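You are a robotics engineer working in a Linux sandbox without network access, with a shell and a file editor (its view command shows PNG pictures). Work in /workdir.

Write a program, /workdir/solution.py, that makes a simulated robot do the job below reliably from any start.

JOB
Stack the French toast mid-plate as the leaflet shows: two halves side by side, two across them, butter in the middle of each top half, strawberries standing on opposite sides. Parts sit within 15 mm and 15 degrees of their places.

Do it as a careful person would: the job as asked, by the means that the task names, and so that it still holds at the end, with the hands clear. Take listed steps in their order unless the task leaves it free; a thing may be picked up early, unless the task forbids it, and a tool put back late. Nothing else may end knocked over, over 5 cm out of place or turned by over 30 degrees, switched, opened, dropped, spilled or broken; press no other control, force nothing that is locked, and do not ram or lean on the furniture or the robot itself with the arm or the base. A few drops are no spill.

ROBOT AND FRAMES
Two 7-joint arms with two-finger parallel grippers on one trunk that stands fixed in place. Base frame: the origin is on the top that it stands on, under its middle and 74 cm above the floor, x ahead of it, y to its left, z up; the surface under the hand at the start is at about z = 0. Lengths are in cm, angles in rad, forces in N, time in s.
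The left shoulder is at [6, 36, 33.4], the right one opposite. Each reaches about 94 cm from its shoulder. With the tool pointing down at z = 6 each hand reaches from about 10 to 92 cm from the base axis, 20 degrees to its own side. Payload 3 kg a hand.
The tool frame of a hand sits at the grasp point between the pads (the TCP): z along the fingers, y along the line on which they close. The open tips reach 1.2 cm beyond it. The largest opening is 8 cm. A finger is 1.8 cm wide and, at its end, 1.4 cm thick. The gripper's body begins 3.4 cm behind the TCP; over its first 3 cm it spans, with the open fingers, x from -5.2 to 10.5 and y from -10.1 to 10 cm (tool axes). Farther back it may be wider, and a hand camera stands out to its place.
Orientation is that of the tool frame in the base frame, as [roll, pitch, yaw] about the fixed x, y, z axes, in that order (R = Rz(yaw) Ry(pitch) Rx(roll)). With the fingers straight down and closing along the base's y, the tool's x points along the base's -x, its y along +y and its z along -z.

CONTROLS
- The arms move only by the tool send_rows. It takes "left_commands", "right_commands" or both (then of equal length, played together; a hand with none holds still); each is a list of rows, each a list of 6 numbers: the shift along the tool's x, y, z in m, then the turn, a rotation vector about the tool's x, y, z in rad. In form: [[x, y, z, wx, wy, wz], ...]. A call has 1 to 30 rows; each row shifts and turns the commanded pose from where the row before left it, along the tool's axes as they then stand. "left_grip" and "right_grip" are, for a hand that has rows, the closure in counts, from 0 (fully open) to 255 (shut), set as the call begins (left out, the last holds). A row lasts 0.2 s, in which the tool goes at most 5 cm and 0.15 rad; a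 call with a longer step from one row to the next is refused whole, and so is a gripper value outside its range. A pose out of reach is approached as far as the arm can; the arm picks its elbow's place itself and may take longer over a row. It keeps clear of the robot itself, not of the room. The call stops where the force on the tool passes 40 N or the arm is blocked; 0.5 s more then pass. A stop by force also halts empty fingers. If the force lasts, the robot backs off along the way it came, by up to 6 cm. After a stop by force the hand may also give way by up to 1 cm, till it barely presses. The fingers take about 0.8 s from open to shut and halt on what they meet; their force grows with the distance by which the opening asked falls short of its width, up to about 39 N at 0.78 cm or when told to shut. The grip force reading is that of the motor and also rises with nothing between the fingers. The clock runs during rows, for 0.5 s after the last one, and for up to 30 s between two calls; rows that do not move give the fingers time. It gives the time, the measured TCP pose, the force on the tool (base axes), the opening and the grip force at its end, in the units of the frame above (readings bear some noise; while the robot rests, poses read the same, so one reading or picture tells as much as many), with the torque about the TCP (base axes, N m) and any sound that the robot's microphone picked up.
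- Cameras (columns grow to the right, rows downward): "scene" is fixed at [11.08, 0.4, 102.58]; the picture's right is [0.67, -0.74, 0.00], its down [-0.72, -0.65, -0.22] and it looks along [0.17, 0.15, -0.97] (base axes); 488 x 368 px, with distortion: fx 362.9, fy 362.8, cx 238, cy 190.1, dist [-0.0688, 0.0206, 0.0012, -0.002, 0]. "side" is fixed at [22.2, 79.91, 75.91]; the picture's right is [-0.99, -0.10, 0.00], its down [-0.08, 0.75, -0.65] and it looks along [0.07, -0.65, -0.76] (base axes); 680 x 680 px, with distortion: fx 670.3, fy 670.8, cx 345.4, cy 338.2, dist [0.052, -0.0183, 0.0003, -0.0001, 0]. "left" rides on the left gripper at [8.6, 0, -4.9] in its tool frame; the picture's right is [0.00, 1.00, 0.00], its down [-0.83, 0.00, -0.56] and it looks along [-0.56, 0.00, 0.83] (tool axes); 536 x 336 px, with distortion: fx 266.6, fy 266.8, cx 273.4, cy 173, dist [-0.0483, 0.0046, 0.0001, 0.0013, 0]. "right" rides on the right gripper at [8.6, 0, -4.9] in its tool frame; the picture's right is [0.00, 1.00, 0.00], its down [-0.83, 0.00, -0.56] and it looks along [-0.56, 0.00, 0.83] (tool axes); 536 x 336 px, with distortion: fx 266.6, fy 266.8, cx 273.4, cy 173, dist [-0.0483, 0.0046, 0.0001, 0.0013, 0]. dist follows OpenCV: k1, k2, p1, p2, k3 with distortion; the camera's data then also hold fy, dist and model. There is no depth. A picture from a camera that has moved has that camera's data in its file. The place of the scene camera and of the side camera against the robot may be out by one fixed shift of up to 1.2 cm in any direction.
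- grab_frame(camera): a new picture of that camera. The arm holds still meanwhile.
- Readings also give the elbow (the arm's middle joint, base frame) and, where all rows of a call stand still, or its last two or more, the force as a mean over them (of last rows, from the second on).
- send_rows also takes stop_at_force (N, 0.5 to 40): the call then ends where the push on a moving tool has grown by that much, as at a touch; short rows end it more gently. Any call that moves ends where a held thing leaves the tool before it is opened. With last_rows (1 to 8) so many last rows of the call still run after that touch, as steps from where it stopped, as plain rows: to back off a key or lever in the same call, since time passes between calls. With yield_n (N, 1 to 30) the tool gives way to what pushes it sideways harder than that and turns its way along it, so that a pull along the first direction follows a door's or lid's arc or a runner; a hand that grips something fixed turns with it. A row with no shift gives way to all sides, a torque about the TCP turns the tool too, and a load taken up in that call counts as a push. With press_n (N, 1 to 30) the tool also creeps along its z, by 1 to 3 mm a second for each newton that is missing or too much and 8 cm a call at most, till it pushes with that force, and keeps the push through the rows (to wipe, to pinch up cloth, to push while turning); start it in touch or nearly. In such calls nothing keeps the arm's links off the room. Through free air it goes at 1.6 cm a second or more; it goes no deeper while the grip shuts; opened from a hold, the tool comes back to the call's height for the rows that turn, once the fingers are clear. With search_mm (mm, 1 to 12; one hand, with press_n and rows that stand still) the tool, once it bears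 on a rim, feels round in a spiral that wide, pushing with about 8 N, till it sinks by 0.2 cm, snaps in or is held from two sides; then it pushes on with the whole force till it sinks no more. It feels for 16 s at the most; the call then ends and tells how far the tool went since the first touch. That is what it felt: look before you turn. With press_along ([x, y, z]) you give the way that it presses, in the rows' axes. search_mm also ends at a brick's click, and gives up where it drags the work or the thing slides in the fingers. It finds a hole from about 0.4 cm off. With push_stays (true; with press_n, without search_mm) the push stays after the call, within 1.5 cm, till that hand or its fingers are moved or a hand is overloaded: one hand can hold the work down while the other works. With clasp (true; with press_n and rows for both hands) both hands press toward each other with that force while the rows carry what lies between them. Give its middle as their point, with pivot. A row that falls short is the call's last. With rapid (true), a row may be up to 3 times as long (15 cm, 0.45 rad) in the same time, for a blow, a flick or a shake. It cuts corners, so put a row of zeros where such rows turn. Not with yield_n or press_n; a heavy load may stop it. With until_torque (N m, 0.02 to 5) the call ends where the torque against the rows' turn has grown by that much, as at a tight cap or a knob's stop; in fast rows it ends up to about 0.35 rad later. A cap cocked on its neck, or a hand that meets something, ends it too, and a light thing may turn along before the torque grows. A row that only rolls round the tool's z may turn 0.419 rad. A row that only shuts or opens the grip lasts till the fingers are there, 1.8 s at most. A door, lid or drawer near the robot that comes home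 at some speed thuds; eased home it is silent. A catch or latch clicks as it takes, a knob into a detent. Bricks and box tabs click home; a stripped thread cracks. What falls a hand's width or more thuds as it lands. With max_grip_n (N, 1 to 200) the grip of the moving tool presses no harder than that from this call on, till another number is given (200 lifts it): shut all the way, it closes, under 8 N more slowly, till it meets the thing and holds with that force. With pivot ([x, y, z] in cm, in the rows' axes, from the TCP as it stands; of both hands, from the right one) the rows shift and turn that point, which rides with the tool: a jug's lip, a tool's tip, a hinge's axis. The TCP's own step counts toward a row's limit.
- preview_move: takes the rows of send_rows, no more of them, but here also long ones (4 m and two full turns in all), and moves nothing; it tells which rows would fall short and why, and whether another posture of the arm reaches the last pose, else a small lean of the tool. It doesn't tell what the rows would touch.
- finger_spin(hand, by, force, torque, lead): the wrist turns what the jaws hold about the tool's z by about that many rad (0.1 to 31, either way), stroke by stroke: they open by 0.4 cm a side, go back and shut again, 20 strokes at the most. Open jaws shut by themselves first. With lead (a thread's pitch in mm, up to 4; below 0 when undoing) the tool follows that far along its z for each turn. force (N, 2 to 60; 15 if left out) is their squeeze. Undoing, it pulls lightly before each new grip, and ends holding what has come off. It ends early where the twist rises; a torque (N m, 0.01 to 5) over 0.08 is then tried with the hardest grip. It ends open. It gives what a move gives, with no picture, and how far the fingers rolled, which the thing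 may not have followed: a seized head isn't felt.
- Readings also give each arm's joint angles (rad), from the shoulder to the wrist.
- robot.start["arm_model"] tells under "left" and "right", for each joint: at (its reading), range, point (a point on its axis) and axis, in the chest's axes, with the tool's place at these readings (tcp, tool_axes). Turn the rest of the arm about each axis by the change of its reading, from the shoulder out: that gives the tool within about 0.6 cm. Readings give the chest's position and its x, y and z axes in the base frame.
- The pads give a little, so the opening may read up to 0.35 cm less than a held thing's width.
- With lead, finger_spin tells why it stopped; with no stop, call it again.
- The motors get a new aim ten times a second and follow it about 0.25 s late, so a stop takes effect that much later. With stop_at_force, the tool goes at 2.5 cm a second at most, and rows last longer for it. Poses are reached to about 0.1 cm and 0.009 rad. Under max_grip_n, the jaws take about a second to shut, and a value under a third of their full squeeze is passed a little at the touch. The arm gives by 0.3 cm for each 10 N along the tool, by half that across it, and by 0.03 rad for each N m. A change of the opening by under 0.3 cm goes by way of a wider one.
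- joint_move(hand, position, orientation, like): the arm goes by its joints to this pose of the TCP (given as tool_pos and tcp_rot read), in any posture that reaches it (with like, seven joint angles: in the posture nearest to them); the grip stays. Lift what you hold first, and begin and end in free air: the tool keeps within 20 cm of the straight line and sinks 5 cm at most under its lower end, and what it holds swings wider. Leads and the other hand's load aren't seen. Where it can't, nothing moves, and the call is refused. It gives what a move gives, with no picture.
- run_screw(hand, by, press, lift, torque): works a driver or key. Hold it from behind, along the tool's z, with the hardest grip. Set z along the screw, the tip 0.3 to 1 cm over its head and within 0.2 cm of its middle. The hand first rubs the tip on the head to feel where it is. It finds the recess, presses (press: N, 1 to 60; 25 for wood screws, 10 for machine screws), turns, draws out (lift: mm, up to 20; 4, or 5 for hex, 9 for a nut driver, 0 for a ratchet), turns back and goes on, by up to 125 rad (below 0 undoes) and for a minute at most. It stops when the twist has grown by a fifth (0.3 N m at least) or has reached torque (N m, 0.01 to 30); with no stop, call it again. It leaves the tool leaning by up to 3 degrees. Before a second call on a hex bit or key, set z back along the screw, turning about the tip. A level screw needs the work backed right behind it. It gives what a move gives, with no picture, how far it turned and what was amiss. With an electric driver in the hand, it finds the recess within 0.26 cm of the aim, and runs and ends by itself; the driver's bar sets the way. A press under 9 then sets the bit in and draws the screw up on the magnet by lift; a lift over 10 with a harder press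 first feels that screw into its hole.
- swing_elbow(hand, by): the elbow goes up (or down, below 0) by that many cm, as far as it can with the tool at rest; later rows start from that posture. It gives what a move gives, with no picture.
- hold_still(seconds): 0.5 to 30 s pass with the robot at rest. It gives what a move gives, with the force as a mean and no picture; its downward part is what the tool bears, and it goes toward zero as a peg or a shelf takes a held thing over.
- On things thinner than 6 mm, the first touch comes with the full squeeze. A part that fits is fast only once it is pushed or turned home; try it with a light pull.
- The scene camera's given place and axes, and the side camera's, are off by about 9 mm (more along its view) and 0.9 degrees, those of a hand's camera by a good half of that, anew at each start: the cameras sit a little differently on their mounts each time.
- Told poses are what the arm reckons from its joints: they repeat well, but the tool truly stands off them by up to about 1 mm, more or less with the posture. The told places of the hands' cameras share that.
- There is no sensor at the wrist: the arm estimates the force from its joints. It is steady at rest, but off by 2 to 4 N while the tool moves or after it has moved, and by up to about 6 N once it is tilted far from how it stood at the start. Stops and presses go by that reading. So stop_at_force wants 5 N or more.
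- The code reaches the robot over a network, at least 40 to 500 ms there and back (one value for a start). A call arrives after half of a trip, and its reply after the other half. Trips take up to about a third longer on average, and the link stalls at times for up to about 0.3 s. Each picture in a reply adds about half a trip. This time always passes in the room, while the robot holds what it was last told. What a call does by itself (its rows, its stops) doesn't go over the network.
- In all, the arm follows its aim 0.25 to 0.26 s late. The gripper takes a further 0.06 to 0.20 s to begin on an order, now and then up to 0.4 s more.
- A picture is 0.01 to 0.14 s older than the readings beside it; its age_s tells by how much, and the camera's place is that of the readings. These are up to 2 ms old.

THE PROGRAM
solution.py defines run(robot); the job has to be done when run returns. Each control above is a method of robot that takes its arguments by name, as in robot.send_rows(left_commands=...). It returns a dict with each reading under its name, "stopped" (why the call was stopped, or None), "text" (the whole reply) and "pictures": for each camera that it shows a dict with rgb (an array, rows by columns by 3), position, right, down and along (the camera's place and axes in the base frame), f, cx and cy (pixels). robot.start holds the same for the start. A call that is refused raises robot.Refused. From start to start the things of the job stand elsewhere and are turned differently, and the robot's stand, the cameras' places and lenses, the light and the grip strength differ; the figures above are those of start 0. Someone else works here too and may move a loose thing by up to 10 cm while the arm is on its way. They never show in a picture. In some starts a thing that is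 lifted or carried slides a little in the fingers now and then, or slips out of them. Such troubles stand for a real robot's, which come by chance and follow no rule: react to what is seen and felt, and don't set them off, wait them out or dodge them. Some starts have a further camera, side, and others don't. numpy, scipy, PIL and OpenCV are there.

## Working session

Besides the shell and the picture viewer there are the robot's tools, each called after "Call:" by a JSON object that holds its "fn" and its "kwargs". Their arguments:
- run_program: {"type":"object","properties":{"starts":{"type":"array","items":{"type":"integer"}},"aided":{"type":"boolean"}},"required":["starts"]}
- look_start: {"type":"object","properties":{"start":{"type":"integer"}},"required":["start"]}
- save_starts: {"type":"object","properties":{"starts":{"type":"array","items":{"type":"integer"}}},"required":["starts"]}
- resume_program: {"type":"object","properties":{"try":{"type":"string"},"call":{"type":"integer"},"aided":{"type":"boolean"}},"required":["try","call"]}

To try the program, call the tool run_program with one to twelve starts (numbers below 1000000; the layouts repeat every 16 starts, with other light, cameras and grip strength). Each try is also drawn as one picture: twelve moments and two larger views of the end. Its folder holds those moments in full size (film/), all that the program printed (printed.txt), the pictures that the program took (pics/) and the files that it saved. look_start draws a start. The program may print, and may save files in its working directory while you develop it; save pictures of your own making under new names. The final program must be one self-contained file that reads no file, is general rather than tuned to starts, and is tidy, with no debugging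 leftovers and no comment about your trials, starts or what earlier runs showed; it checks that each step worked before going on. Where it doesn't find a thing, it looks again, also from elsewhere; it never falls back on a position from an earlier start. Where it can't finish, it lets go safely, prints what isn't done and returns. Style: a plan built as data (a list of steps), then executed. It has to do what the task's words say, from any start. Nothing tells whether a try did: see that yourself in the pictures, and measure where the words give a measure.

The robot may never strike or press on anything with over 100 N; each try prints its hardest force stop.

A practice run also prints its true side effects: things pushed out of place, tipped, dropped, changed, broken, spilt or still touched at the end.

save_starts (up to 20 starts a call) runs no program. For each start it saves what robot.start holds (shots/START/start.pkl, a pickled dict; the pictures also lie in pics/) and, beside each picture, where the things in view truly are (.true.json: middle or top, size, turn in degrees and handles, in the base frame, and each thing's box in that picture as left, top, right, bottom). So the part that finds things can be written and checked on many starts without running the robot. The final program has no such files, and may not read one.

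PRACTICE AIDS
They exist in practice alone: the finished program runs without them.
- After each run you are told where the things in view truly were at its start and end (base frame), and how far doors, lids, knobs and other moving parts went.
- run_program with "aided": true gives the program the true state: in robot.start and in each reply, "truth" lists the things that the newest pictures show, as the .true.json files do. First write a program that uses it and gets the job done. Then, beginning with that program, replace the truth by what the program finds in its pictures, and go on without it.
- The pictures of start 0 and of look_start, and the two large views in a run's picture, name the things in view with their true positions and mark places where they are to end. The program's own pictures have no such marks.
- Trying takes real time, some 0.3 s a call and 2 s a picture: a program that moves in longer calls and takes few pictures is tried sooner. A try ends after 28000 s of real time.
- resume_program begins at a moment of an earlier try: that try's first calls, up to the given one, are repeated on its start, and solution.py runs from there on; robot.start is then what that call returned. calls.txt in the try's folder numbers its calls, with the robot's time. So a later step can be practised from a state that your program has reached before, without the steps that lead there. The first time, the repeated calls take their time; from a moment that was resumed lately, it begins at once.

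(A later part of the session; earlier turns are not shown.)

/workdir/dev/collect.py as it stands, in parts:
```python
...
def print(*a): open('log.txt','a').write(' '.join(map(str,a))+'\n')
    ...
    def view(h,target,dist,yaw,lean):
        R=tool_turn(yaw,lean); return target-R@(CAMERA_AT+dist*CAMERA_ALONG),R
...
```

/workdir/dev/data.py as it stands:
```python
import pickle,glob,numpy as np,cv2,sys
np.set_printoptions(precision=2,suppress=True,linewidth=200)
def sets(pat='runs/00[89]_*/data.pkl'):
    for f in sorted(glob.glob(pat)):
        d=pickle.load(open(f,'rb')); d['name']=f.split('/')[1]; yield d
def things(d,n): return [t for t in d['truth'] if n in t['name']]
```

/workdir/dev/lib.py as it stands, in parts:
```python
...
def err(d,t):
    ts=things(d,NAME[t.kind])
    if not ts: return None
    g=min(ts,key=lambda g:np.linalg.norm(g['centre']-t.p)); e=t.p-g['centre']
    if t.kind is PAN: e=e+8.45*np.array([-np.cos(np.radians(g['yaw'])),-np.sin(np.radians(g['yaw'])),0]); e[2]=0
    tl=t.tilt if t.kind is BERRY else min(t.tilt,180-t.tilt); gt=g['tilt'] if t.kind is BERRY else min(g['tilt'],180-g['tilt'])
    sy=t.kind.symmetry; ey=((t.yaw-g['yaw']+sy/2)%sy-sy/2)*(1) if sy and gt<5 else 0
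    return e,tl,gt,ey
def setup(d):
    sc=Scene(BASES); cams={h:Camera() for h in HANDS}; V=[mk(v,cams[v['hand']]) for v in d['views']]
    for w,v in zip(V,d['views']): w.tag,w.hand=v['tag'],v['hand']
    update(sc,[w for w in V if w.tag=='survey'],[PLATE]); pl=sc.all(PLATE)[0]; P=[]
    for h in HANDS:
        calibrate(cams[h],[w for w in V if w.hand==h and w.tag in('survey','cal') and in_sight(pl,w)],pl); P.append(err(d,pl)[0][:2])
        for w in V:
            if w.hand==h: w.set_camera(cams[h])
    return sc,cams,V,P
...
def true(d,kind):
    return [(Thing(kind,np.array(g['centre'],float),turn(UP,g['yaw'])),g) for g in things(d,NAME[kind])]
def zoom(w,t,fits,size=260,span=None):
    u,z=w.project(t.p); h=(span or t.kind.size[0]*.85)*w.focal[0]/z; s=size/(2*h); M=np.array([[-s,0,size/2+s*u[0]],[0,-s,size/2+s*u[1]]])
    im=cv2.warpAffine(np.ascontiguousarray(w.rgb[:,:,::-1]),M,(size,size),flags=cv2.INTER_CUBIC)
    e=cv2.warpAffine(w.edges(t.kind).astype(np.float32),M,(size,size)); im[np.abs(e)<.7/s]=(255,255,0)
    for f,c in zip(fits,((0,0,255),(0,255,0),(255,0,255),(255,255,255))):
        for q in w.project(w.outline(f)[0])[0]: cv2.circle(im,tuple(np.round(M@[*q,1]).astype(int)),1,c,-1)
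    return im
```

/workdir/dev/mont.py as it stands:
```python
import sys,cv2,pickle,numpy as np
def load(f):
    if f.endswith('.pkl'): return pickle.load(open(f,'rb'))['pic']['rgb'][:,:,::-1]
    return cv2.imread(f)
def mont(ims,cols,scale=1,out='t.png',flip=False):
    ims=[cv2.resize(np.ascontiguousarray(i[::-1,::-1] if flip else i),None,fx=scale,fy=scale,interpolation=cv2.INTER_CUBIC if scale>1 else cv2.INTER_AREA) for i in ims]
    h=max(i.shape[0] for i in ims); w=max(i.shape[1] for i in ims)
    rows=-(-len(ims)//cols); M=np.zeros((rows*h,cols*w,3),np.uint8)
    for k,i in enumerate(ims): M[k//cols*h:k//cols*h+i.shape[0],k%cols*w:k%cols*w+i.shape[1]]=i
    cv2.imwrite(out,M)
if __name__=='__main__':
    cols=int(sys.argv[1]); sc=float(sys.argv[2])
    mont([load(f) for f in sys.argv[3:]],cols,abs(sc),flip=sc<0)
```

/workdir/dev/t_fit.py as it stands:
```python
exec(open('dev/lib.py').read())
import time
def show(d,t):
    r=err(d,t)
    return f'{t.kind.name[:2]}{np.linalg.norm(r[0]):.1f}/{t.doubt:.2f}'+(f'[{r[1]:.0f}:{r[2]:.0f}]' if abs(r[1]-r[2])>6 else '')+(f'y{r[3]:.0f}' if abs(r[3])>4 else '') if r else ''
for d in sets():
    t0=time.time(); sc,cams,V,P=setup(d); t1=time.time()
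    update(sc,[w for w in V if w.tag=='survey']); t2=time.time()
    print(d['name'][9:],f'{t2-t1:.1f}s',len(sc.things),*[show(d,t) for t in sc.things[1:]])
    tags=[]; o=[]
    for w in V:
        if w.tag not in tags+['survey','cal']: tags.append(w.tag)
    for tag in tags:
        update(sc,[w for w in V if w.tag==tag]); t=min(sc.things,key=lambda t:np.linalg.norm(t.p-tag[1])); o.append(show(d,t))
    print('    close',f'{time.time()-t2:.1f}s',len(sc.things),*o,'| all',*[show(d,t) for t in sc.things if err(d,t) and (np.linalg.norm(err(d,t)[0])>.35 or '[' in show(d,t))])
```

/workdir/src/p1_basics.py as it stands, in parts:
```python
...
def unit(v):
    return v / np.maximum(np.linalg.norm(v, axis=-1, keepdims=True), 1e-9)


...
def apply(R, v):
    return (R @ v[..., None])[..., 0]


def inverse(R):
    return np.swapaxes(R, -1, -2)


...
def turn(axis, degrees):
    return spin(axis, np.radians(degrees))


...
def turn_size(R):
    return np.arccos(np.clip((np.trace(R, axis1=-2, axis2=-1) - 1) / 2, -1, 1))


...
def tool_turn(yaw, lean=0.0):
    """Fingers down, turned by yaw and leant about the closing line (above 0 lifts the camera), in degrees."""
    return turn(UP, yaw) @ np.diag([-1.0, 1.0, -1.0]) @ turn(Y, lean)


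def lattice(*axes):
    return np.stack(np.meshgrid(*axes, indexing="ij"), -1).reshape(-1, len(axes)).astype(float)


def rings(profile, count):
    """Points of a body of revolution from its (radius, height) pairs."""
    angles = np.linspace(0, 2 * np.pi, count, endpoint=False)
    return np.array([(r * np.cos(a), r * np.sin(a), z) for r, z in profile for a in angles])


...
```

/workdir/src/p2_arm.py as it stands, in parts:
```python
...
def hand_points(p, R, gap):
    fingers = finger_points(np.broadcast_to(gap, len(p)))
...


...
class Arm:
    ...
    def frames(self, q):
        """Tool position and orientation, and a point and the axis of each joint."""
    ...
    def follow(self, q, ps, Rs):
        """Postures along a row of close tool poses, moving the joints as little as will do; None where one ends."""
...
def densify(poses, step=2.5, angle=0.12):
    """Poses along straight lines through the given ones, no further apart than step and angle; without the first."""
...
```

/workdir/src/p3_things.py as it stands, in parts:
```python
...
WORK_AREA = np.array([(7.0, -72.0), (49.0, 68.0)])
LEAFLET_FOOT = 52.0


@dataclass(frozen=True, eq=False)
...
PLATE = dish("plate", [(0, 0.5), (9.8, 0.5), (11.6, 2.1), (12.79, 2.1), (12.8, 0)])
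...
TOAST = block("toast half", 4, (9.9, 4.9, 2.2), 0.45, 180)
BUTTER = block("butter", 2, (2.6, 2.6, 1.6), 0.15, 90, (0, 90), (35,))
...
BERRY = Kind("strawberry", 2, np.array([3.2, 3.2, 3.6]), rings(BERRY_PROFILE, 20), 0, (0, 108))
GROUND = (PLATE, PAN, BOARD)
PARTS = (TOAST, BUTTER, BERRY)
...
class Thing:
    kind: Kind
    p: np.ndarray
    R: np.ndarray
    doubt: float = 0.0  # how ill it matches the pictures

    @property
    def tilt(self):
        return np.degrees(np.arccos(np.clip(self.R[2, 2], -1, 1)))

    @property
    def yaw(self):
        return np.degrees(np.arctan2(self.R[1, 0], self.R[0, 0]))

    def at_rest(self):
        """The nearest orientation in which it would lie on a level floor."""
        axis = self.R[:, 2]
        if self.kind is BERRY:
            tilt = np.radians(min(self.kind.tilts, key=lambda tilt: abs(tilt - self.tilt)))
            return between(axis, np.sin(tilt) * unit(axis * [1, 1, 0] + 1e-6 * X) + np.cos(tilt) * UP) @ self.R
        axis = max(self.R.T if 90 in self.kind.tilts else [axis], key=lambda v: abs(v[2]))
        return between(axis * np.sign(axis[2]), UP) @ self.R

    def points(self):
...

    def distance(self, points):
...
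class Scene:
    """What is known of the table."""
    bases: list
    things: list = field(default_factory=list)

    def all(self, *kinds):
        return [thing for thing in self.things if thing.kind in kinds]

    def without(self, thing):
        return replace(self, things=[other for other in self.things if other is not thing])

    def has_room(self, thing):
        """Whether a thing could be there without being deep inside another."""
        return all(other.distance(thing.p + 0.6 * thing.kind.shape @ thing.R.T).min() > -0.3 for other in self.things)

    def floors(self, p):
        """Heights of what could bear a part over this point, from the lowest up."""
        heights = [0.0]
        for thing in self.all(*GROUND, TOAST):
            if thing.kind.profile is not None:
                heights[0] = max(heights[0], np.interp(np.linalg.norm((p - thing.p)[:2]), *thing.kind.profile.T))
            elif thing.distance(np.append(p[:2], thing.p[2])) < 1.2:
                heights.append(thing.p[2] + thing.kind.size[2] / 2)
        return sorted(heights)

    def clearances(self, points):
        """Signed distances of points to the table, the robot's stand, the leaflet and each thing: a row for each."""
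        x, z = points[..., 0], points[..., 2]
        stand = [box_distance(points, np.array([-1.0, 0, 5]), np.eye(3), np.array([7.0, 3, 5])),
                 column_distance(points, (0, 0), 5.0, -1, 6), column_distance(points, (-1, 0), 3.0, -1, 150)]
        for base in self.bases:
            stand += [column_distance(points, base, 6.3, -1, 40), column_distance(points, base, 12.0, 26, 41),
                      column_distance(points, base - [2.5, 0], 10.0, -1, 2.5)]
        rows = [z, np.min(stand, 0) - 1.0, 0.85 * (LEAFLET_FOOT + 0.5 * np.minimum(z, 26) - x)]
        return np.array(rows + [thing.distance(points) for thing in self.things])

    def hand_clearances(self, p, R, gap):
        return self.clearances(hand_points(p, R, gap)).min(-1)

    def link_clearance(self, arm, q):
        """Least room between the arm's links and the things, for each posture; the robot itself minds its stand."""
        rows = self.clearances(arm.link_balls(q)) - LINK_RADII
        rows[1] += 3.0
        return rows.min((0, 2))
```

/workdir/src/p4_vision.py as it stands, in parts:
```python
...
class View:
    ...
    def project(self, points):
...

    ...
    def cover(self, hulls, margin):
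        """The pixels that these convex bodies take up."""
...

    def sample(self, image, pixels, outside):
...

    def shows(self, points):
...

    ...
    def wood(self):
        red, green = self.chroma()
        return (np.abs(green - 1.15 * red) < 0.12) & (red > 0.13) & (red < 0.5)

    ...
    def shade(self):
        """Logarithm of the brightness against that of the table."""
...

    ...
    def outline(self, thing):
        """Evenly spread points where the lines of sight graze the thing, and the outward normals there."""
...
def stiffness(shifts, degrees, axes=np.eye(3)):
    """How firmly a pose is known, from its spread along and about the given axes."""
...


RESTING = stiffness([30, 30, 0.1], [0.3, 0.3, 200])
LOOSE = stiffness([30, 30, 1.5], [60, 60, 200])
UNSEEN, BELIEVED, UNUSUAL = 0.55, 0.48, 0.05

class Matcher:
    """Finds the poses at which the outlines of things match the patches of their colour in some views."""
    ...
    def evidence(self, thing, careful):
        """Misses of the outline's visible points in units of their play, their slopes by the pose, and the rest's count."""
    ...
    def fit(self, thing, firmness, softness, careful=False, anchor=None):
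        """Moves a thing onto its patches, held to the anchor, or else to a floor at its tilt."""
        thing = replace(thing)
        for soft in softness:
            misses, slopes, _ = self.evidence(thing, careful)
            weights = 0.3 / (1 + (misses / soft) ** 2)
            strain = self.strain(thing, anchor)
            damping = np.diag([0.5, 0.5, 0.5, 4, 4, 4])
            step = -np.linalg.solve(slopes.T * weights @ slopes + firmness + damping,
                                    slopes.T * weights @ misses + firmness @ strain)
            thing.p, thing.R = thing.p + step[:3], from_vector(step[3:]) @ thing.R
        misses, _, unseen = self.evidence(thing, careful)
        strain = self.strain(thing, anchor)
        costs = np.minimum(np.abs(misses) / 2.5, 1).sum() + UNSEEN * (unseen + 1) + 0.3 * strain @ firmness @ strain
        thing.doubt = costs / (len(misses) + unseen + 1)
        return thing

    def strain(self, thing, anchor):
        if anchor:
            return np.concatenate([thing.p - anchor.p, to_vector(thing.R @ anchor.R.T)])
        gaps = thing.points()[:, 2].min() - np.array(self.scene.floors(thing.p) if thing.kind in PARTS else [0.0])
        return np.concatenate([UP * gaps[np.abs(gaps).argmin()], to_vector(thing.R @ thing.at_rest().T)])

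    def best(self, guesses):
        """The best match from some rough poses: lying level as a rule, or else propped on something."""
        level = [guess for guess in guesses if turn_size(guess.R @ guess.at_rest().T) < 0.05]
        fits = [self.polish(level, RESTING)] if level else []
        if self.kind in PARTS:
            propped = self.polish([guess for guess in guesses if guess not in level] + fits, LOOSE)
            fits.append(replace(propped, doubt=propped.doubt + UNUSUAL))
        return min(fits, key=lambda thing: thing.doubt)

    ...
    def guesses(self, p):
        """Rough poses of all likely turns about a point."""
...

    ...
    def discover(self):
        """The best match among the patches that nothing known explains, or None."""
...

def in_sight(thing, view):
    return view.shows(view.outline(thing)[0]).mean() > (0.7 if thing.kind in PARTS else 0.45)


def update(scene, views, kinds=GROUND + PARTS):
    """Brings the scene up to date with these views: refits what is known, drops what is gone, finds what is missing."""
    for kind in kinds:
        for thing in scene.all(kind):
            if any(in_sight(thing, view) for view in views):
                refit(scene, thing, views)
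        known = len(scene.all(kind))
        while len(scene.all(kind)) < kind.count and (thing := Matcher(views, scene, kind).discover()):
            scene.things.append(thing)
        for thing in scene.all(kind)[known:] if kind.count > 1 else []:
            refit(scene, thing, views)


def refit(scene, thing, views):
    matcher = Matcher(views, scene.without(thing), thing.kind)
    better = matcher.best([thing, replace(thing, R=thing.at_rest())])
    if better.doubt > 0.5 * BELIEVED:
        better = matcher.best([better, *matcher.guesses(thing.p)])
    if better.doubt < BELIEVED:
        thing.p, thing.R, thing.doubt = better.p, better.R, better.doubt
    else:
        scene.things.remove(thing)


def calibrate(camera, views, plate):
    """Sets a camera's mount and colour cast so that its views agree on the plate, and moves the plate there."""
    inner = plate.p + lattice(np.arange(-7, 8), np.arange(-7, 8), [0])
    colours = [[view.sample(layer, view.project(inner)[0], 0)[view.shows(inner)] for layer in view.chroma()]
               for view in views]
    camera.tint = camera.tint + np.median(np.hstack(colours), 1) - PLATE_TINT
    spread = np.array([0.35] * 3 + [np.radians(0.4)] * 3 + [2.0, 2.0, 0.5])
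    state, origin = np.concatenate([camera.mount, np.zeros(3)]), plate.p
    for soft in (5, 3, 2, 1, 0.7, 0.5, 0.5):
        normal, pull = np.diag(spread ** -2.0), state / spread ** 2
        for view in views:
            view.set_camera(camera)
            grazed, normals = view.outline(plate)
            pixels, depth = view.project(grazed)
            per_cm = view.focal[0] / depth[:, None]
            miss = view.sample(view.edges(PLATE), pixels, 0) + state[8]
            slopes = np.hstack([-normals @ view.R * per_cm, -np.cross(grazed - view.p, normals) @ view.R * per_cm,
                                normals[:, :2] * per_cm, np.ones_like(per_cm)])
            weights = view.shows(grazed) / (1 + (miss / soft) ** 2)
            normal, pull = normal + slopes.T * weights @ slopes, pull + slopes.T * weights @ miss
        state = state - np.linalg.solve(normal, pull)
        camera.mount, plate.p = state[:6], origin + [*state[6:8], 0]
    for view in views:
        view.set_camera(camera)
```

```bash
cd /workdir; cat > dev/t_one.py <<'E'
exec(open('dev/lib.py').read())
ims=[]
for d in sets():
    if not any(g['tilt']>3 for g in things(d,'butter')) and d['name'][9:]!='21': continue
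    sc,cams,V,P=setup(d); update(sc,[w for w in V if w.tag=='survey'],GROUND)
    for t,g in true(d,BUTTER):
        if g['tilt']<3 and (d['name'][9:]!='21' or g['centre'][2]<1.5): continue
        vs=[w for w in V if w.tag not in ('survey','cal') and in_sight(t,w)]; vs.sort(key=lambda w:w.tag[1]!=g['centre']); vs=vs[:2]
        m=Matcher(vs,sc,BUTTER); f=m.best(m.guesses(t.p)); ims+=[zoom(w,f,[f],240,2.6) for w in vs]
        print(d['name'],g['tilt'],g['yaw'],round(f.tilt),round(f.yaw),f.R[2],f.p-t.p,round(f.doubt,2),[unit(w.p-t.p) for w in vs])
mont(ims,8)
E
python3 dev/t_one.py
```

```text
008_start1 40 -176.0 41 -176 [0.02 0.66 0.75] [0.02 0.02 0.27] 0.16 [array([-0.15, -0.28,  0.95]), array([-0.06,  0.01,  1.  ])]
008_start13 28 98.0 20 14 [-0.23  0.24  0.94] [-0.06  0.05 -0.14] 0.17 [array([-0.15, -0.13,  0.98]), array([-0.12, -0.12,  0.99])]
008_start3 33 -131.0 35 -52 [0.43 0.38 0.82] [-0.07  0.04 -0.02] 0.13 [array([-0.15, -0.28,  0.95]), array([ 0.17, -0.27,  0.95])]
008_start6 90 -174.0 90 6 [-0.  1. -0.] [-0.02 -0.07 -0.03] 0.11 [array([-0.03,  0.03,  1.  ]), array([-0.04, -0.03,  1.  ])]
008_start9 90 -92.0 90 -92 [-0.  1. -0.] [-0.05 -0.13  0.02] 0.16 [array([0.58, 0.29, 0.76])]
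009_start21 0 82.0 0 82 [-0.  0.  1.] [-0.02  0.01  0.  ] 0.1 [array([-0.07, -0.03,  1.  ]), array([ 0.06, -0.03,  1.  ])]
009_start31 37 99.0 23 9 [-0.01  0.38  0.92] [-0.05  0.03  0.03] 0.13 [array([-0.04, -0.02,  1.  ]), array([-0.05,  0.02,  1.  ])]
```

View /workdir/t.png

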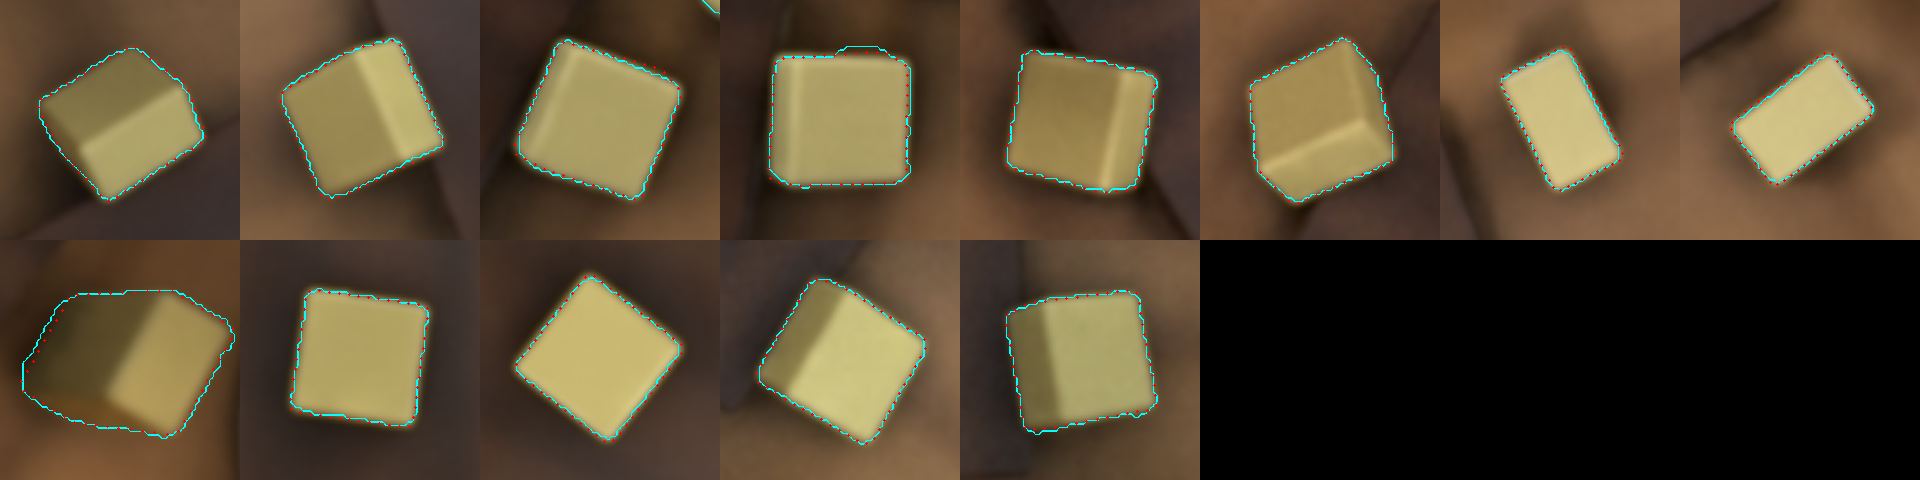

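```bash
cd /workdir; python3 - <<'E'
s=open('src/p4_vision.py').read()
s=s.replace('''            fits.append(replace(propped, doubt=propped.doubt + UNUSUAL))
''','''            fits.append(replace(propped, doubt=propped.doubt + (UNUSUAL if self.scene.props(propped) else UNLIKELY)))
''')
s=s.replace("LOOSE = stiffness([30, 30, 1.5], [60, 60, 200])\nUNSEEN, BELIEVED, UNUSUAL = 0.55, 0.48, 0.05","LOOSE = stiffness([30, 30, 0.4], [60, 60, 200])\nUNMOVED = stiffness([0.3, 0.3, 0.2], [2, 2, 4])\nUNSEEN, BELIEVED, UNUSUAL, UNLIKELY = 0.55, 0.5, 0.06, 0.16")
s=s.replace('''        thing = replace(thing)
        for soft''','''        thing = replace(thing, views=self.views)
        for soft''')
a=s.index("def in_sight("); b=s.index("def calibrate(")
s=s[:a]+'''def in_sight(thing, view):
    return view.shows(view.outline(thing)[0]).mean() > (0.8 if thing.kind in PARTS else 0.45)


def update(scene, views, focus=(), kinds=GROUND + PARTS):
    """Brings the scene up to date: refits things in focus or out of place, drops the gone and finds the missing."""
    for kind in kinds:
        for thing in scene.all(kind):
            showing = [view for view in views if in_sight(thing, view)]
            if showing and (thing in focus or Matcher(showing, scene.without(thing), kind).denies(thing)):
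                refit(scene, thing, views)
        known = len(scene.all(kind))
        while len(scene.all(kind)) < kind.count and (thing := Matcher(views, scene, kind).discover()):
            scene.things.append(thing)
        for thing in scene.all(kind)[known:] if kind.count > 1 else []:
            refit(scene, thing, views)


def refit(scene, thing, views):
    """Matches a known thing anew, together with its earlier views where they agree; drops it if it is not there."""
    rest = scene.without(thing)
    matcher = Matcher(views, rest, thing.kind)
    guesses = [replace(thing, R=thing.at_rest()), thing, *matcher.guesses(thing.p)]
    better = matcher.best(guesses)
    earlier = [view for view in thing.views if view not in views and in_sight(thing, view)]
    if earlier:
        joint = Matcher(views + earlier[:3], rest, thing.kind).best([better, *guesses])
        if matcher.fit(joint, UNMOVED, (1,), True, joint).doubt < better.doubt + 0.08:
            better = replace(joint, doubt=min(joint.doubt, better.doubt))
    if better.doubt < BELIEVED:
        vars(thing).update(vars(better))
    else:
        scene.things.remove(thing)


'''+s[b:]
s=s.replace('''    def best(self, guesses):''','''    def denies(self, thing):
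        """Whether the views show that a thing is not where it was."""
        misses, _, unseen = self.evidence(self.fit(thing, UNMOVED, (3, 2, 1), True, thing), True)
        return len(misses) > unseen and np.mean(np.abs(misses) > 2.5) > 0.4

    def best(self, guesses):''')
open('src/p4_vision.py','w').write(s)
s=open('src/p3_things.py').read()
s=s.replace('''    doubt: float = 0.0  # how ill it matches the pictures
''','''    doubt: float = 0.0                         # how ill it matches its views
    views: list = field(default_factory=list)  # those that show it as it lies now
''')
s=s.replace('''    def floors(self, p):''','''    def props(self, part):
        """Whether something reaches up under a part, so that it could lie aslant."""
        inner = part.p + (lattice(*[np.linspace(-0.5, 0.5, 7)] * 3) * part.kind.size) @ part.R.T
        raised = inner[inner[:, 2] > part.points()[:, 2].min() + 0.5]
        return any(other.distance(raised).min() < 0.25 and other.distance(raised - 0.5 * UP).min() < -0.1
                   for other in self.things)

    def floors(self, p):''')
open('src/p3_things.py','w').write(s)
s=open('dev/lib.py').read()
s=s.replace("if w.tag=='survey'],[PLATE])","if w.tag=='survey'],kinds=[PLATE])")
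open('dev/lib.py','w').write(s)
s=open('dev/t_fit.py').read()
s=s.replace("update(sc,[w for w in V if w.tag==tag]); t=","b=list(sc.things); update(sc,[w for w in V if w.tag==tag],[min(sc.things,key=lambda t:np.linalg.norm(t.p-tag[1]))]); o+=[f'LOST({x.kind.name} {x.p} {tag[0][:6]})' for x in b if x not in sc.things]; t=")
s=s.replace("*[show(d,t) for t in sc.things[1:]])","*[show(d,t) for t in sc.things if err(d,t) and (np.linalg.norm(err(d,t)[0])>.35 or '[' in show(d,t))],end=' |')")
open('dev/t_fit.py','w').write(s)
E
python3 dev/t_fit.py
```

```text
1 6.7s 11 |    close 5.4s 10 to0.1/0.14 LOST(pan [35.47 34.31  2.15] toast) to0.3/0.28 bu0.1/0.20 st0.1/0.14 st0.1/0.17 | all
13 8.2s 11 bu0.5/0.24[0:28] |    close 4.9s 11 to0.1/0.16 to0.1/0.14 bu0.1/0.10 st0.1/0.14 st0.1/0.14 | all bu0.5/0.24[0:28]
3 7.2s 11 |    close 4.9s 11 to0.1/0.12 to0.0/0.17 bu0.0/0.15 bu0.1/0.14 st0.0/0.20 st0.1/0.12 | all
4 6.6s 11 |    close 6.4s 10 to0.1/0.11 LOST(pan [35.26 33.8   2.15] toast) to0.3/0.24 bu0.1/0.20 bu0.1/0.26 st0.2/0.12 | all
6 7.1s 11 |    close 6.3s 11 to0.2/0.17 to0.2/0.19 bu0.1/0.11 bu0.1/0.14 st0.1/0.15 st0.1/0.17 | all
9 6.5s 11 |    close 5.2s 11 to0.1/0.14 to0.1/0.16 bu0.0/0.10 st0.1/0.15 | all
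16 6.5s 11 |    close 5.0s 11 to0.1/0.13 to0.1/0.14 bu0.1/0.12 bu0.2/0.18 st0.1/0.16 | all
18 6.5s 11 |    close 4.8s 11 to0.2/0.15 to0.1/0.20 bu0.1/0.13 bu0.1/0.10 st0.1/0.17 | all
21 8.7s 11 |    close 6.3s 11 to0.1/0.13 to0.1/0.16 bu0.0/0.10 bu0.1/0.16 st0.1/0.20 st0.1/0.12 | all
23 6.6s 11 to0.9/0.29[31:0] |    close 6.3s 10 to0.1/0.13 LOST(pan [35.2  33.93  2.14] toast) to0.3/0.21 bu0.1/0.22 bu0.2/0.21 st0.2/0.20 | all
24 7.9s 11 |    close 5.2s 11 to0.1/0.12 to0.1/0.14 bu0.1/0.12 st0.1/0.15 st0.1/0.11 | all
26 9.7s 11 |    close 6.6s 11 to0.2/0.19 to0.2/0.16 bu0.1/0.15 bu0.1/0.09 st0.1/0.15 | all
27 11.9s 11 to1.0/0.31[32:0] to0.9/0.34[13:0] |    close 5.9s 11 to0.2/0.15 to0.1/0.13 bu0.1/0.12 bu0.1/0.14 st0.1/0.14 | all
28 7.3s 11 st0.6/0.23[108:0] |    close 5.2s 11 to0.1/0.16 to0.1/0.20 bu0.0/0.09 st0.1/0.12 st0.0/0.17 | all
30 7.6s 11 to0.9/0.32[33:0] |    close 6.4s 11 to0.1/0.15 to0.1/0.15 bu0.1/0.13 bu0.1/0.12 st0.1/0.15 st0.1/0.17 | all
31 9.9s 11 st1.4/0.19[159:0] |    close 10.7s 11 to0.0/0.13 to0.1/0.15 bu0.1/0.13 bu0.0/0.14 st0.1/0.18 | all
```

```bash
cd /workdir; python3 - <<'E'
s=open('src/p4_vision.py').read()
s=s.replace('''    if better.doubt < BELIEVED:
        vars(thing).update(vars(better))
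    else:
        scene.things.remove(thing)
''','''    if better.doubt >= BELIEVED and thing.kind in GROUND:
        better = matcher.discover() or thing
    if better.doubt < BELIEVED:
        vars(thing).update(vars(better))
    else:
        scene.things.remove(thing)


def map_clutter(scene, views):
    """Notes where the views show something other than the bare table or a known thing."""
    low, high = WORK_AREA
    cells = lattice(np.arange(low[0], high[0]), np.arange(low[1], high[1]), [0])
    votes = np.zeros(len(cells))
    for view in views:
        pixels = view.project(cells)[0]
        open_to_view = view.shows(cells) & (view.sample(view.cover([t.points() for t in scene.things], 3), pixels, 1) == 0)
        votes += open_to_view * (1 - 2 * view.sample(1.0 * (view.wood() & (view.shade() > -1.0)), pixels, 0))
    cluttered = ndimage.binary_opening(votes.reshape((high - low).astype(int)) > 0.5, np.ones((2, 2)))
    scene.clutter = ndimage.distance_transform_edt(~cluttered) - 0.5
''')
s=s.replace("(red > 0.13) & (red < 0.5)","(red > 0.12) & (red < 0.45)")
s=s.replace("UNSEEN, BELIEVED, UNUSUAL, UNLIKELY = 0.55, 0.5, 0.06, 0.16","UNSEEN, BELIEVED, UNUSUAL, UNLIKELY = 0.55, 0.5, 0.06, 0.18")
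open('src/p4_vision.py','w').write(s)
s=open('src/p3_things.py').read()
s=s.replace('''    things: list = field(default_factory=list)

''','''    things: list = field(default_factory=list)
    clutter: np.ndarray = field(default_factory=lambda: np.full((1, 1), 99.0))  # distance to cloths and such, by cm

''')
s=s.replace('''        rows = [z, np.min(stand, 0) - 1.0, 0.85 * (LEAFLET_FOOT + 0.5 * np.minimum(z, 26) - x)]
''','''        cloths = np.maximum(np.maximum(self.clutter_distance(points), z - CLOTH_HEIGHT), 0) + 0.45
        rows = [z, np.min(stand, 0) - 1.0, 0.85 * (LEAFLET_FOOT + 0.5 * np.minimum(z, 26) - x), cloths]
''')
s=s.replace("the robot's stand, the leaflet and each thing: a row for each.","the robot's stand, the leaflet, cloths and each thing, in rows.")
s=s.replace("LEAFLET_FOOT = 52.0\n","LEAFLET_FOOT = 52.0\nCLOTH_HEIGHT = 3.0\n")
s=s.replace('''    def clearances(self, points):''','''    def clutter_distance(self, points):
        cell = np.clip(np.round(points[..., :2] - WORK_AREA[0]).astype(int), 0, np.array(self.clutter.shape) - 1)
        return self.clutter[cell[..., 0], cell[..., 1]]

    def clearances(self, points):''')
a=s.index("    def hand_clearances("); b=s.index("    def link_clearance(")
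s=s[:a]+s[b:]
s=s.replace('''    def at_rest(self):''','''    @property
    def upright(self):
        return self.tilt < 8 or self.kind is not BERRY and self.tilt > 172

    @property
    def bottom(self):
        return self.points()[:, 2].min()

    def at_rest(self):''')
s=s.replace("part.points()[:, 2].min() + 0.5","part.bottom + 0.5")
open('src/p3_things.py','w').write(s)
s=open('src/p4_vision.py').read()
s=s.replace("thing.points()[:, 2].min() - np.array","thing.bottom - np.array")
open('src/p4_vision.py','w').write(s)
E
git mv 2>/dev/null; mv src/p5_motion.py src/p6_motion.py
cat > src/p5_plan.py <<'E'
# ---------------------------------------------------------------- choosing grasps, paths and viewpoints

TIP_ROOM = 0.25    # between the fingertips and the floor
SET_DOWN = 0.08    # between a part and the floor as it is let go
LET_GO = 0.6       # by how much the fingers open then
WAIST = {TOAST: np.zeros(3), BUTTER: np.zeros(3), BERRY: -0.8 * UP}
SETTLES = {TOAST: 30, BUTTER: 36, BERRY: 27}  # degrees of tilt from which a part comes to rest the right way up
LEANS = np.array([-42, -38, -34, -30, -24, -16, -8, 0, 8, 16, 24, 32, 39, 45, 50, 54, 58, 62])


def shifted(pose, by):
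    return pose[0] + by, pose[1]


def pressure(room, ample, least):
    return (np.maximum(1 - room / ample, 0) ** 2).sum(0) + NO_WAY * (room < least).any(0)


def crowding(scene, p, R, gap):
    """Cost of hand poses by how near the fingers and the hand's body come to things."""
    rows, fingers = scene.clearances(hand_points(p, R, gap)), 2 * len(FINGER)
    return pressure(rows[..., :fingers].min(-1), 0.7, 0.12) + 1.5 * pressure(rows[..., fingers:].min(-1), 1.5, 0.35)


def effort(scene, arm, p, R, cost, lifts=(0.0, 5.0)):
    """Adds the strain on the arm at these poses and above them; also gives the postures at the last lift."""
    cost, postures = cost.copy(), np.zeros((len(p), 7))
    for lift in lifts:
        open_ = np.flatnonzero(cost < NO_WAY)
        if len(open_):
            postures[open_], strain = arm.postures(p[open_] + lift * UP, R[open_])
            cost[open_] += strain / len(lifts) + NO_WAY * (strain >= NO_WAY)
            cost[open_] += 0.5 * pressure(scene.link_clearance(arm, postures[open_])[None], 3.0, 0.5)
    return cost, postures


def passable(scene, arm, q, poses, gap, load=np.zeros((0, 3)), room=1.0):
    """The posture after going through these poses with this much room, or as much as both ends have; else None."""
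    ps, Rs = densify(poses, step=1.5)
    ps, Rs = np.vstack([poses[0][0], ps]), np.concatenate([poses[0][1][None], Rs])
    points = np.concatenate([hand_points(ps, Rs, gap), ps[:, None] + load @ inverse(Rs)], 1)
    rooms = scene.clearances(points).min(-1)
    if (rooms < np.minimum(np.minimum(rooms[:, :1], rooms[:, -1:]) - 0.15, room)).any():
        return None
    qs = arm.follow(q, *densify(poses))
    if qs is None:
        return None
    links = scene.link_clearance(arm, qs)
    return qs[-1] if links.min() >= min(links[0] - 0.3, 0.3) else None


def routes(arm, start, goal, q_start, q_goal):
    """Ways between two poses: the straight one, and the curve that evenly moving joints would give."""
    yield [goal]
    share = np.linspace(0, 1, int(np.abs(q_goal - q_start).max() / 0.25) + 3)[1:-1]
    ps, Rs, *_ = arm.frames(q_start + share[:, None] * (q_goal - q_start))
    ps[:, 2] = start[0][2] + share * (goal[0][2] - start[0][2])
    yield [*zip(ps, Rs), goal]


def raised(scene, arm, pose, height):
    """The pose lifted to this height, and further out if the arm needs that; with its posture."""
    outward = unit(np.append(pose[0][:2] - arm.base, 0))
    ps = pose[0] + max(height - pose[0][2], 0) * UP + np.array([0, 2, 4, 7, 11, -4])[:, None] * outward
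    Rs = np.tile(pose[1], (len(ps), 1, 1))
    cost = crowding(scene, ps, Rs, WIDEST) + 0.06 * np.linalg.norm((ps - pose[0])[:, :2], axis=1)
    cost, postures = effort(scene, arm, ps, Rs, cost, lifts=(0.0,))
    return (ps[cost.argmin()], pose[1]), postures[cost.argmin()]


@dataclass
class Grasp:
    hand: str
    p: np.ndarray
    R: np.ndarray
    lean: float
    gap: float    # the opening on the way down
    width: float  # of the part between the fingers
    cost: float

    @property
    def pose(self):
        return self.p, self.R


def closing_yaws(part):
    """Yaws of the tool at which level fingers would meet the part squarely, each with a cost for how askew."""
    if part.kind is BERRY and part.upright:
        return [(yaw, 0.0) for yaw in range(0, 360, 15)]
    if part.kind is BERRY:
        across = np.degrees(np.arctan2(part.R[1, 2], part.R[0, 2]))
        return [(across + side + off, 0.025 * abs(off)) for side in (0, 180) for off in (-30, -12, 0, 12, 30)]
    axes = [part.R[:, 1]] if part.kind is TOAST and abs(part.R[2, 1]) < 0.7 else part.R.T[1 * (part.kind is TOAST):]
    return [(np.degrees(np.arctan2(axis[1], axis[0])) + side, 2 * abs(axis[2]))
            for axis in axes if abs(axis[2]) < 0.7 for side in (90, 270)]


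def grasps(scene, arms, part):
    """The ways to take hold of a part."""
    yaws = np.array(closing_yaws(part))
    which, lean, extra, play = lattice(range(len(yaws)), LEANS, [0, 0.45, 0.9][:1 + 2 * (part.kind is BUTTER)], [1.7, 1.0]).T
    yaw, askew = yaws[which.astype(int)].T
    R = tool_turn(yaw, lean)
    waist = part.p + part.R @ WAIST[part.kind]
    width = np.ptp(R[:, :, 1] @ part.points().T, axis=1)
    p = waist - 0.6 * R[:, :, 2]
    tips = (p[:, None] + FINGER @ inverse(R))[..., 2].min(1)
    rise = np.maximum(part.bottom + TIP_ROOM - tips, 0) + extra
    p = p + rise[:, None] * UP
    gap = np.minimum(width + play, WIDEST)
    cost = crowding(scene, p, R, gap) + askew + 1.2 * rise ** 2 + 0.5 * (lean / 45) ** 2
    cost += NO_WAY * (rise + tips > part.points()[:, 2].max() - 0.65)
    found = []
    for hand, arm in arms.items():
        costs = effort(scene, arm, p, R, cost)[0]
        found += [Grasp(hand, p[i], R[i], lean[i], gap[i], width[i], costs[i]) for i in np.flatnonzero(costs < NO_WAY)]
    return sorted(found, key=lambda grasp: grasp.cost)


def in_tool(part, grasp):
    """The part's pose in the tool frame."""
    return Thing(part.kind, (part.p - grasp.p) @ grasp.R, grasp.R.T @ part.R)


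def tilts_when_held(held, R):
    cosine = (R @ held.R)[..., 2, 2]
    return np.degrees(np.arccos(np.clip(cosine if held.kind is BERRY else np.abs(cosine), -1, 1)))


def resting_spots(scene, arm, part):
    """Free level spots for setting a part down on the way, on the table, the board or the pan; with their costs."""
    radius = part.kind.size[0] / 2 + 0.9
    ring = rings([(radius, 0)], 12)
    spots = lattice(np.arange(14, 40, 1.5), np.arange(-64, 56, 1.5), [0])
    reach = np.linalg.norm(spots[:, :2] - arm.base, axis=1)
    cost = 0.025 * np.linalg.norm(spots - part.p, axis=1) + (np.maximum(np.abs(reach - 46) - 10, 0) / 12) ** 2
    cost += 1.5 * np.maximum(1 - scene.clearances(spots + 2.2 * UP)[1:].min(0, where=True) / 0.9, 0)
    for other in scene.all(PLATE, *PARTS):
        room = np.linalg.norm((spots - other.p)[:, :2], axis=1) - other.kind.size[0] / 2 - radius
        cost += pressure(room[None], 4.0, 0.5)
    cost += pressure(scene.clearances(spots + 3 * UP)[1:2], 10.0, 4.0)
    chosen = []
    for i in np.argsort(cost):
        if cost[i] < NO_WAY and len(chosen) < 14 and all(np.linalg.norm((spots[i] - p)[:2]) > 4 for p, _ in chosen):
            floors = [max(scene.floors(point, reach=0)) for point in spots[i] + ring]
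            if np.ptp(floors) < 0.05 and floors[0] < 1.5 and (floors[0] or scene.clutter_distance(spots[i]) > radius + 1):
                chosen.append((spots[i] + floors[0] * UP, cost[i]))
    return chosen


def releases(scene, arm, part, grasp, spots, turns, cost):
    """Tool poses that set the held part down with its middle over each spot (on its floor); with their costs."""
    held = in_tool(part, grasp)
    lowest = (held.points() @ inverse(turns))[..., 2].min(1)
    tips = (FINGER @ inverse(turns))[..., 2].min(1)
    height = np.maximum(SET_DOWN - lowest, 0.8 * TIP_ROOM - tips)
    p = spots - (turns @ held.p) * [1, 1, 0] + height[:, None] * UP
    cost = cost + crowding(scene, p, turns, grasp.width + LET_GO) + 3 * (height + lowest - SET_DOWN) ** 2
    body = p[:, None] + held.points()[::3] @ inverse(turns)
    body[..., 2] = np.maximum(body[..., 2], spots[:, None, 2] + 0.5)
    cost += NO_WAY * (scene.clearances(body).min((0, 2)) < 0.05)
    cost[np.argsort(cost)[250:]] = NO_WAY
    cost += 0.04 * turn_size(turns @ grasp.R.T)
    cost = effort(scene, arm, p, turns, cost)[0]
    return [(grasp.cost + cost[i], grasp, (p[i], turns[i])) for i in np.argsort(cost)[:4] if cost[i] < NO_WAY]


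def best_of_each(options, key, count):
    groups = {}
    for option in options:
        groups.setdefault(key(option), []).append(option)
    return [option for option in options if any(option is other for other in groups[key(option)][:count])]


def direct_options(scene, arms, part, choices, spot, yaw):
    """Grasps and releases that take an upright part to its spot."""
    step = part.kind.symmetry or 15
    options = []
    for grasp in best_of_each(choices, lambda grasp: (grasp.hand, grasp.lean), 2):
        if part.kind is BERRY or abs(grasp.R[:, 1] @ part.R[:, 2]) < 0.5:
            turns = turn(UP, yaw - part.yaw + np.arange(0, 360, step)) @ grasp.R
            options += releases(scene, arms[grasp.hand], part, grasp, np.tile(spot, (len(turns), 1)), turns, 0.0)
    return options


def staging_options(scene, arms, part, choices, righting):
    """Grasps and releases that take a part to a free spot, either righting it or leaving it as it lies."""
    def leans(grasp):
        if not righting:
            return [(grasp.lean, 0.0)]
        tilts = tilts_when_held(in_tool(part, grasp), tool_turn(0, LEANS))
        return [(lean, 2.5 * (tilt / SETTLES[part.kind]) ** 3) for lean, tilt in zip(LEANS, tilts)
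                if tilt <= SETTLES[part.kind]]

    def promise(grasp):
        return grasp.cost + min(cost + 0.1 * max(-30 - lean, lean - 48, 0) for lean, cost in leans(grasp))

    spots = {hand: resting_spots(scene, arm, part) for hand, arm in arms.items()}
    useful = sorted((grasp for grasp in choices if leans(grasp) and spots[grasp.hand]), key=promise)
    options = []
    for grasp in best_of_each(best_of_each(useful, lambda g: (g.hand, g.lean), 1), lambda g: g.hand, 4):
        ways = [(spot, yaw, lean, spot_cost + lean_cost) for spot, spot_cost in spots[grasp.hand]
                for yaw in range(0, 360, 30) for lean, lean_cost in sorted(leans(grasp), key=lambda item: abs(item[0]))[:4]]
        places, yaws, tips, costs = map(np.array, zip(*ways))
        options += releases(scene, arms[grasp.hand], part, grasp, places, tool_turn(yaws, tips), costs)
    return options


@dataclass
class Transfer:
    """All poses of one move of a part."""
    grasp: Grasp
    hover: tuple
    posture: np.ndarray  # at the hover
    carry: list          # from the grasp to over the release
    release: tuple
    cost: float

    @property
    def poses(self):
        return [self.grasp.pose, *self.carry, self.release]


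def connect(scene, arm, part, cost, grasp, release):
    """The transfer with the lowest clear path from a grasp to a release, or None."""
    rest, load = scene.without(part), in_tool(part, grasp).points()[::2]
    hover, posture = raised(scene, arm, grasp.pose, grasp.p[2] + 7.5)
    q = passable(scene, arm, posture, [hover, shifted(grasp.pose, 4 * UP), grasp.pose], grasp.gap)
    if q is None:
        return None
    for height in (4.5, 6.0, 7.5, 9.0, 11.0, 14.0):
        if height < max(grasp.p[2], release[0][2]) + 2.5:
            continue
        lifted, over = shifted(grasp.pose, 2.5 * UP), shifted(release, 2.5 * UP)
        (start, q_start), (goal, q_goal) = (raised(rest, arm, pose, height) for pose in (lifted, over))
        for way in routes(arm, start, goal, q_start, q_goal):
            carry = [lifted, start, *way, over]
            ends = np.concatenate([[p + np.vstack([load, HAND_BODY]) @ R.T] for p, R in (start, goal)])
            if np.delete(rest.clearances(ends), 3, 0).min() > 1.3 and all(
                    passable(rest, arm, at, poses, grasp.width, load, room) is not None for at, poses, room in (
                        (q_start, [start, *way], 1.3), (q, [grasp.pose, *carry, release], 0.2))):
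                return Transfer(grasp, hover, posture, carry, release, cost)
    return None


def transfers(scene, arms, part, spot, yaw):
    """Transfers that bring a part to its spot or, failing that, nearer to being brought there; the best first."""
    choices, rest = grasps(scene, arms, part), scene.without(part)
    searches = [lambda: direct_options(rest, arms, part, choices, spot, yaw) if part.upright else
                staging_options(rest, arms, part, choices, righting=True),
                lambda: staging_options(rest, arms, part, choices, righting=False)]
    for search in searches:
        for option in sorted(search(), key=lambda option: option[0])[:12]:
            if transfer := connect(scene, arms[option[1].hand], part, *option):
                yield transfer


def viewpoints(scene, arm, q, target, distance, earlier):
    """Tool poses with their postures that show a point from about this far, unlike the earlier views; the best first."""
    yaw, lean, aside, far = lattice(range(0, 360, 20), [0, 17, 34], [-0.33, 0, 0.33], [1.0, 1.3]).T
    R = tool_turn(yaw, lean)
    sight = (distance * far)[:, None] * apply(R, unit(CAMERA_ALONG + aside[:, None] * Y))
    p = target - sight - R @ CAMERA_AT
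    line = target + 2.5 * UP - np.linspace(0.1, 1, 10)[:, None, None] * sight
    cost = 1.5 * (far - 1) + 0.3 * np.abs(aside) + 2.0 * (scene.clearances(line).min((0, 1)) < 1.0)
    cost += pressure(scene.clearances(hand_points(p, R, WIDEST)).min(-1), 5.0, 2.5)
    for view in earlier:
        cost += 3.0 * np.maximum(1 - np.linalg.norm(unit(sight) - unit(target - view.p), axis=1) / 0.7, 0)
    cost, postures = effort(scene, arm, p, R, cost, lifts=(0.0,))
    cost += 0.2 * np.linalg.norm(postures - q, axis=1)
    return [((p[i], R[i]), postures[i]) for i in np.argsort(cost)[:8] if cost[i] < NO_WAY]


E
python3 - <<'E'
s=open('/workdir/src/p3_things.py').read()
s=s.replace("def floors(self, p):","def floors(self, p, reach=1.2):").replace("thing.p[2])) < 1.2:","thing.p[2])) < reach:")
open('/workdir/src/p3_things.py','w').write(s)
s=open('/workdir/src/p5_plan.py').read()
s=s.replace("    cost += 1.5 * np.maximum(1 - scene.clearances(spots + 2.2 * UP)[1:].min(0, where=True) / 0.9, 0)\n","")
open('/workdir/src/p5_plan.py','w').write(s)
E
sed -i 's/p\[1-4\]_/p[1-5]_/' dev/lib.py
cat > dev/mk_scenes.py <<'E'
exec(open('dev/lib.py').read())
out={}; ims=[]
for d in sets():
    sc,cams,V,P=setup(d); S=[w for w in V if w.tag=='survey']; update(sc,[w for w in V if w.tag in('survey','cal')]); map_clutter(sc,S)
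    for t in list(sc.things):
        if t.kind in PARTS: update(sc,[w for w in V if w.tag not in('survey','cal') and in_sight(t,w)][:3],[t],kinds=[t.kind])
    n=int(d['name'][9:])%16; out[n]=([(t.kind.name,t.p,t.R) for t in sc.things],sc.clutter); print(n,len(sc.things),[round(t.tilt) for t in sc.things],flush=True)
    ims.append(cv2.applyColorMap(np.clip(sc.clutter[::-1,::-1]*25+20,0,255).astype(np.uint8),cv2.COLORMAP_TURBO))
pickle.dump(out,open('dev/scenes.pkl','wb')); mont(ims,4,2)
E
python3 dev/mk_scenes.py
```

```text
1 11 [0, 0, 0, 0, 0, 0, 0, 0, 41, 0, 0]
13 11 [0, 0, 0, 0, 0, 0, 0, 30, 0, 0, 108]
3 11 [0, 0, 0, 0, 0, 0, 0, 33, 0, 108, 0]
4 11 [0, 0, 0, 0, 0, 0, 0, 0, 0, 0, 108]
6 11 [0, 0, 0, 0, 0, 0, 0, 0, 90, 0, 0]
9 11 [0, 0, 0, 0, 0, 0, 0, 0, 90, 0, 0]
0 11 [0, 0, 0, 0, 0, 0, 0, 0, 0, 0, 108]
2 11 [0, 0, 0, 0, 0, 0, 0, 0, 0, 0, 0]
5 11 [0, 0, 0, 0, 0, 0, 0, 0, 0, 0, 0]
7 11 [0, 0, 0, 0, 0, 0, 0, 0, 0, 0, 108]
8 11 [0, 0, 0, 0, 0, 0, 0, 0, 0, 108, 0]
10 11 [0, 0, 0, 0, 0, 0, 0, 0, 0, 0, 0]
11 11 [0, 0, 0, 0, 0, 0, 0, 0, 0, 0, 0]
12 11 [0, 0, 0, 0, 0, 0, 0, 0, 0, 0, 108]
Still running in the background as job /tmp/bash_jobs.1000/fc457450ce34 (pid 2215).
```

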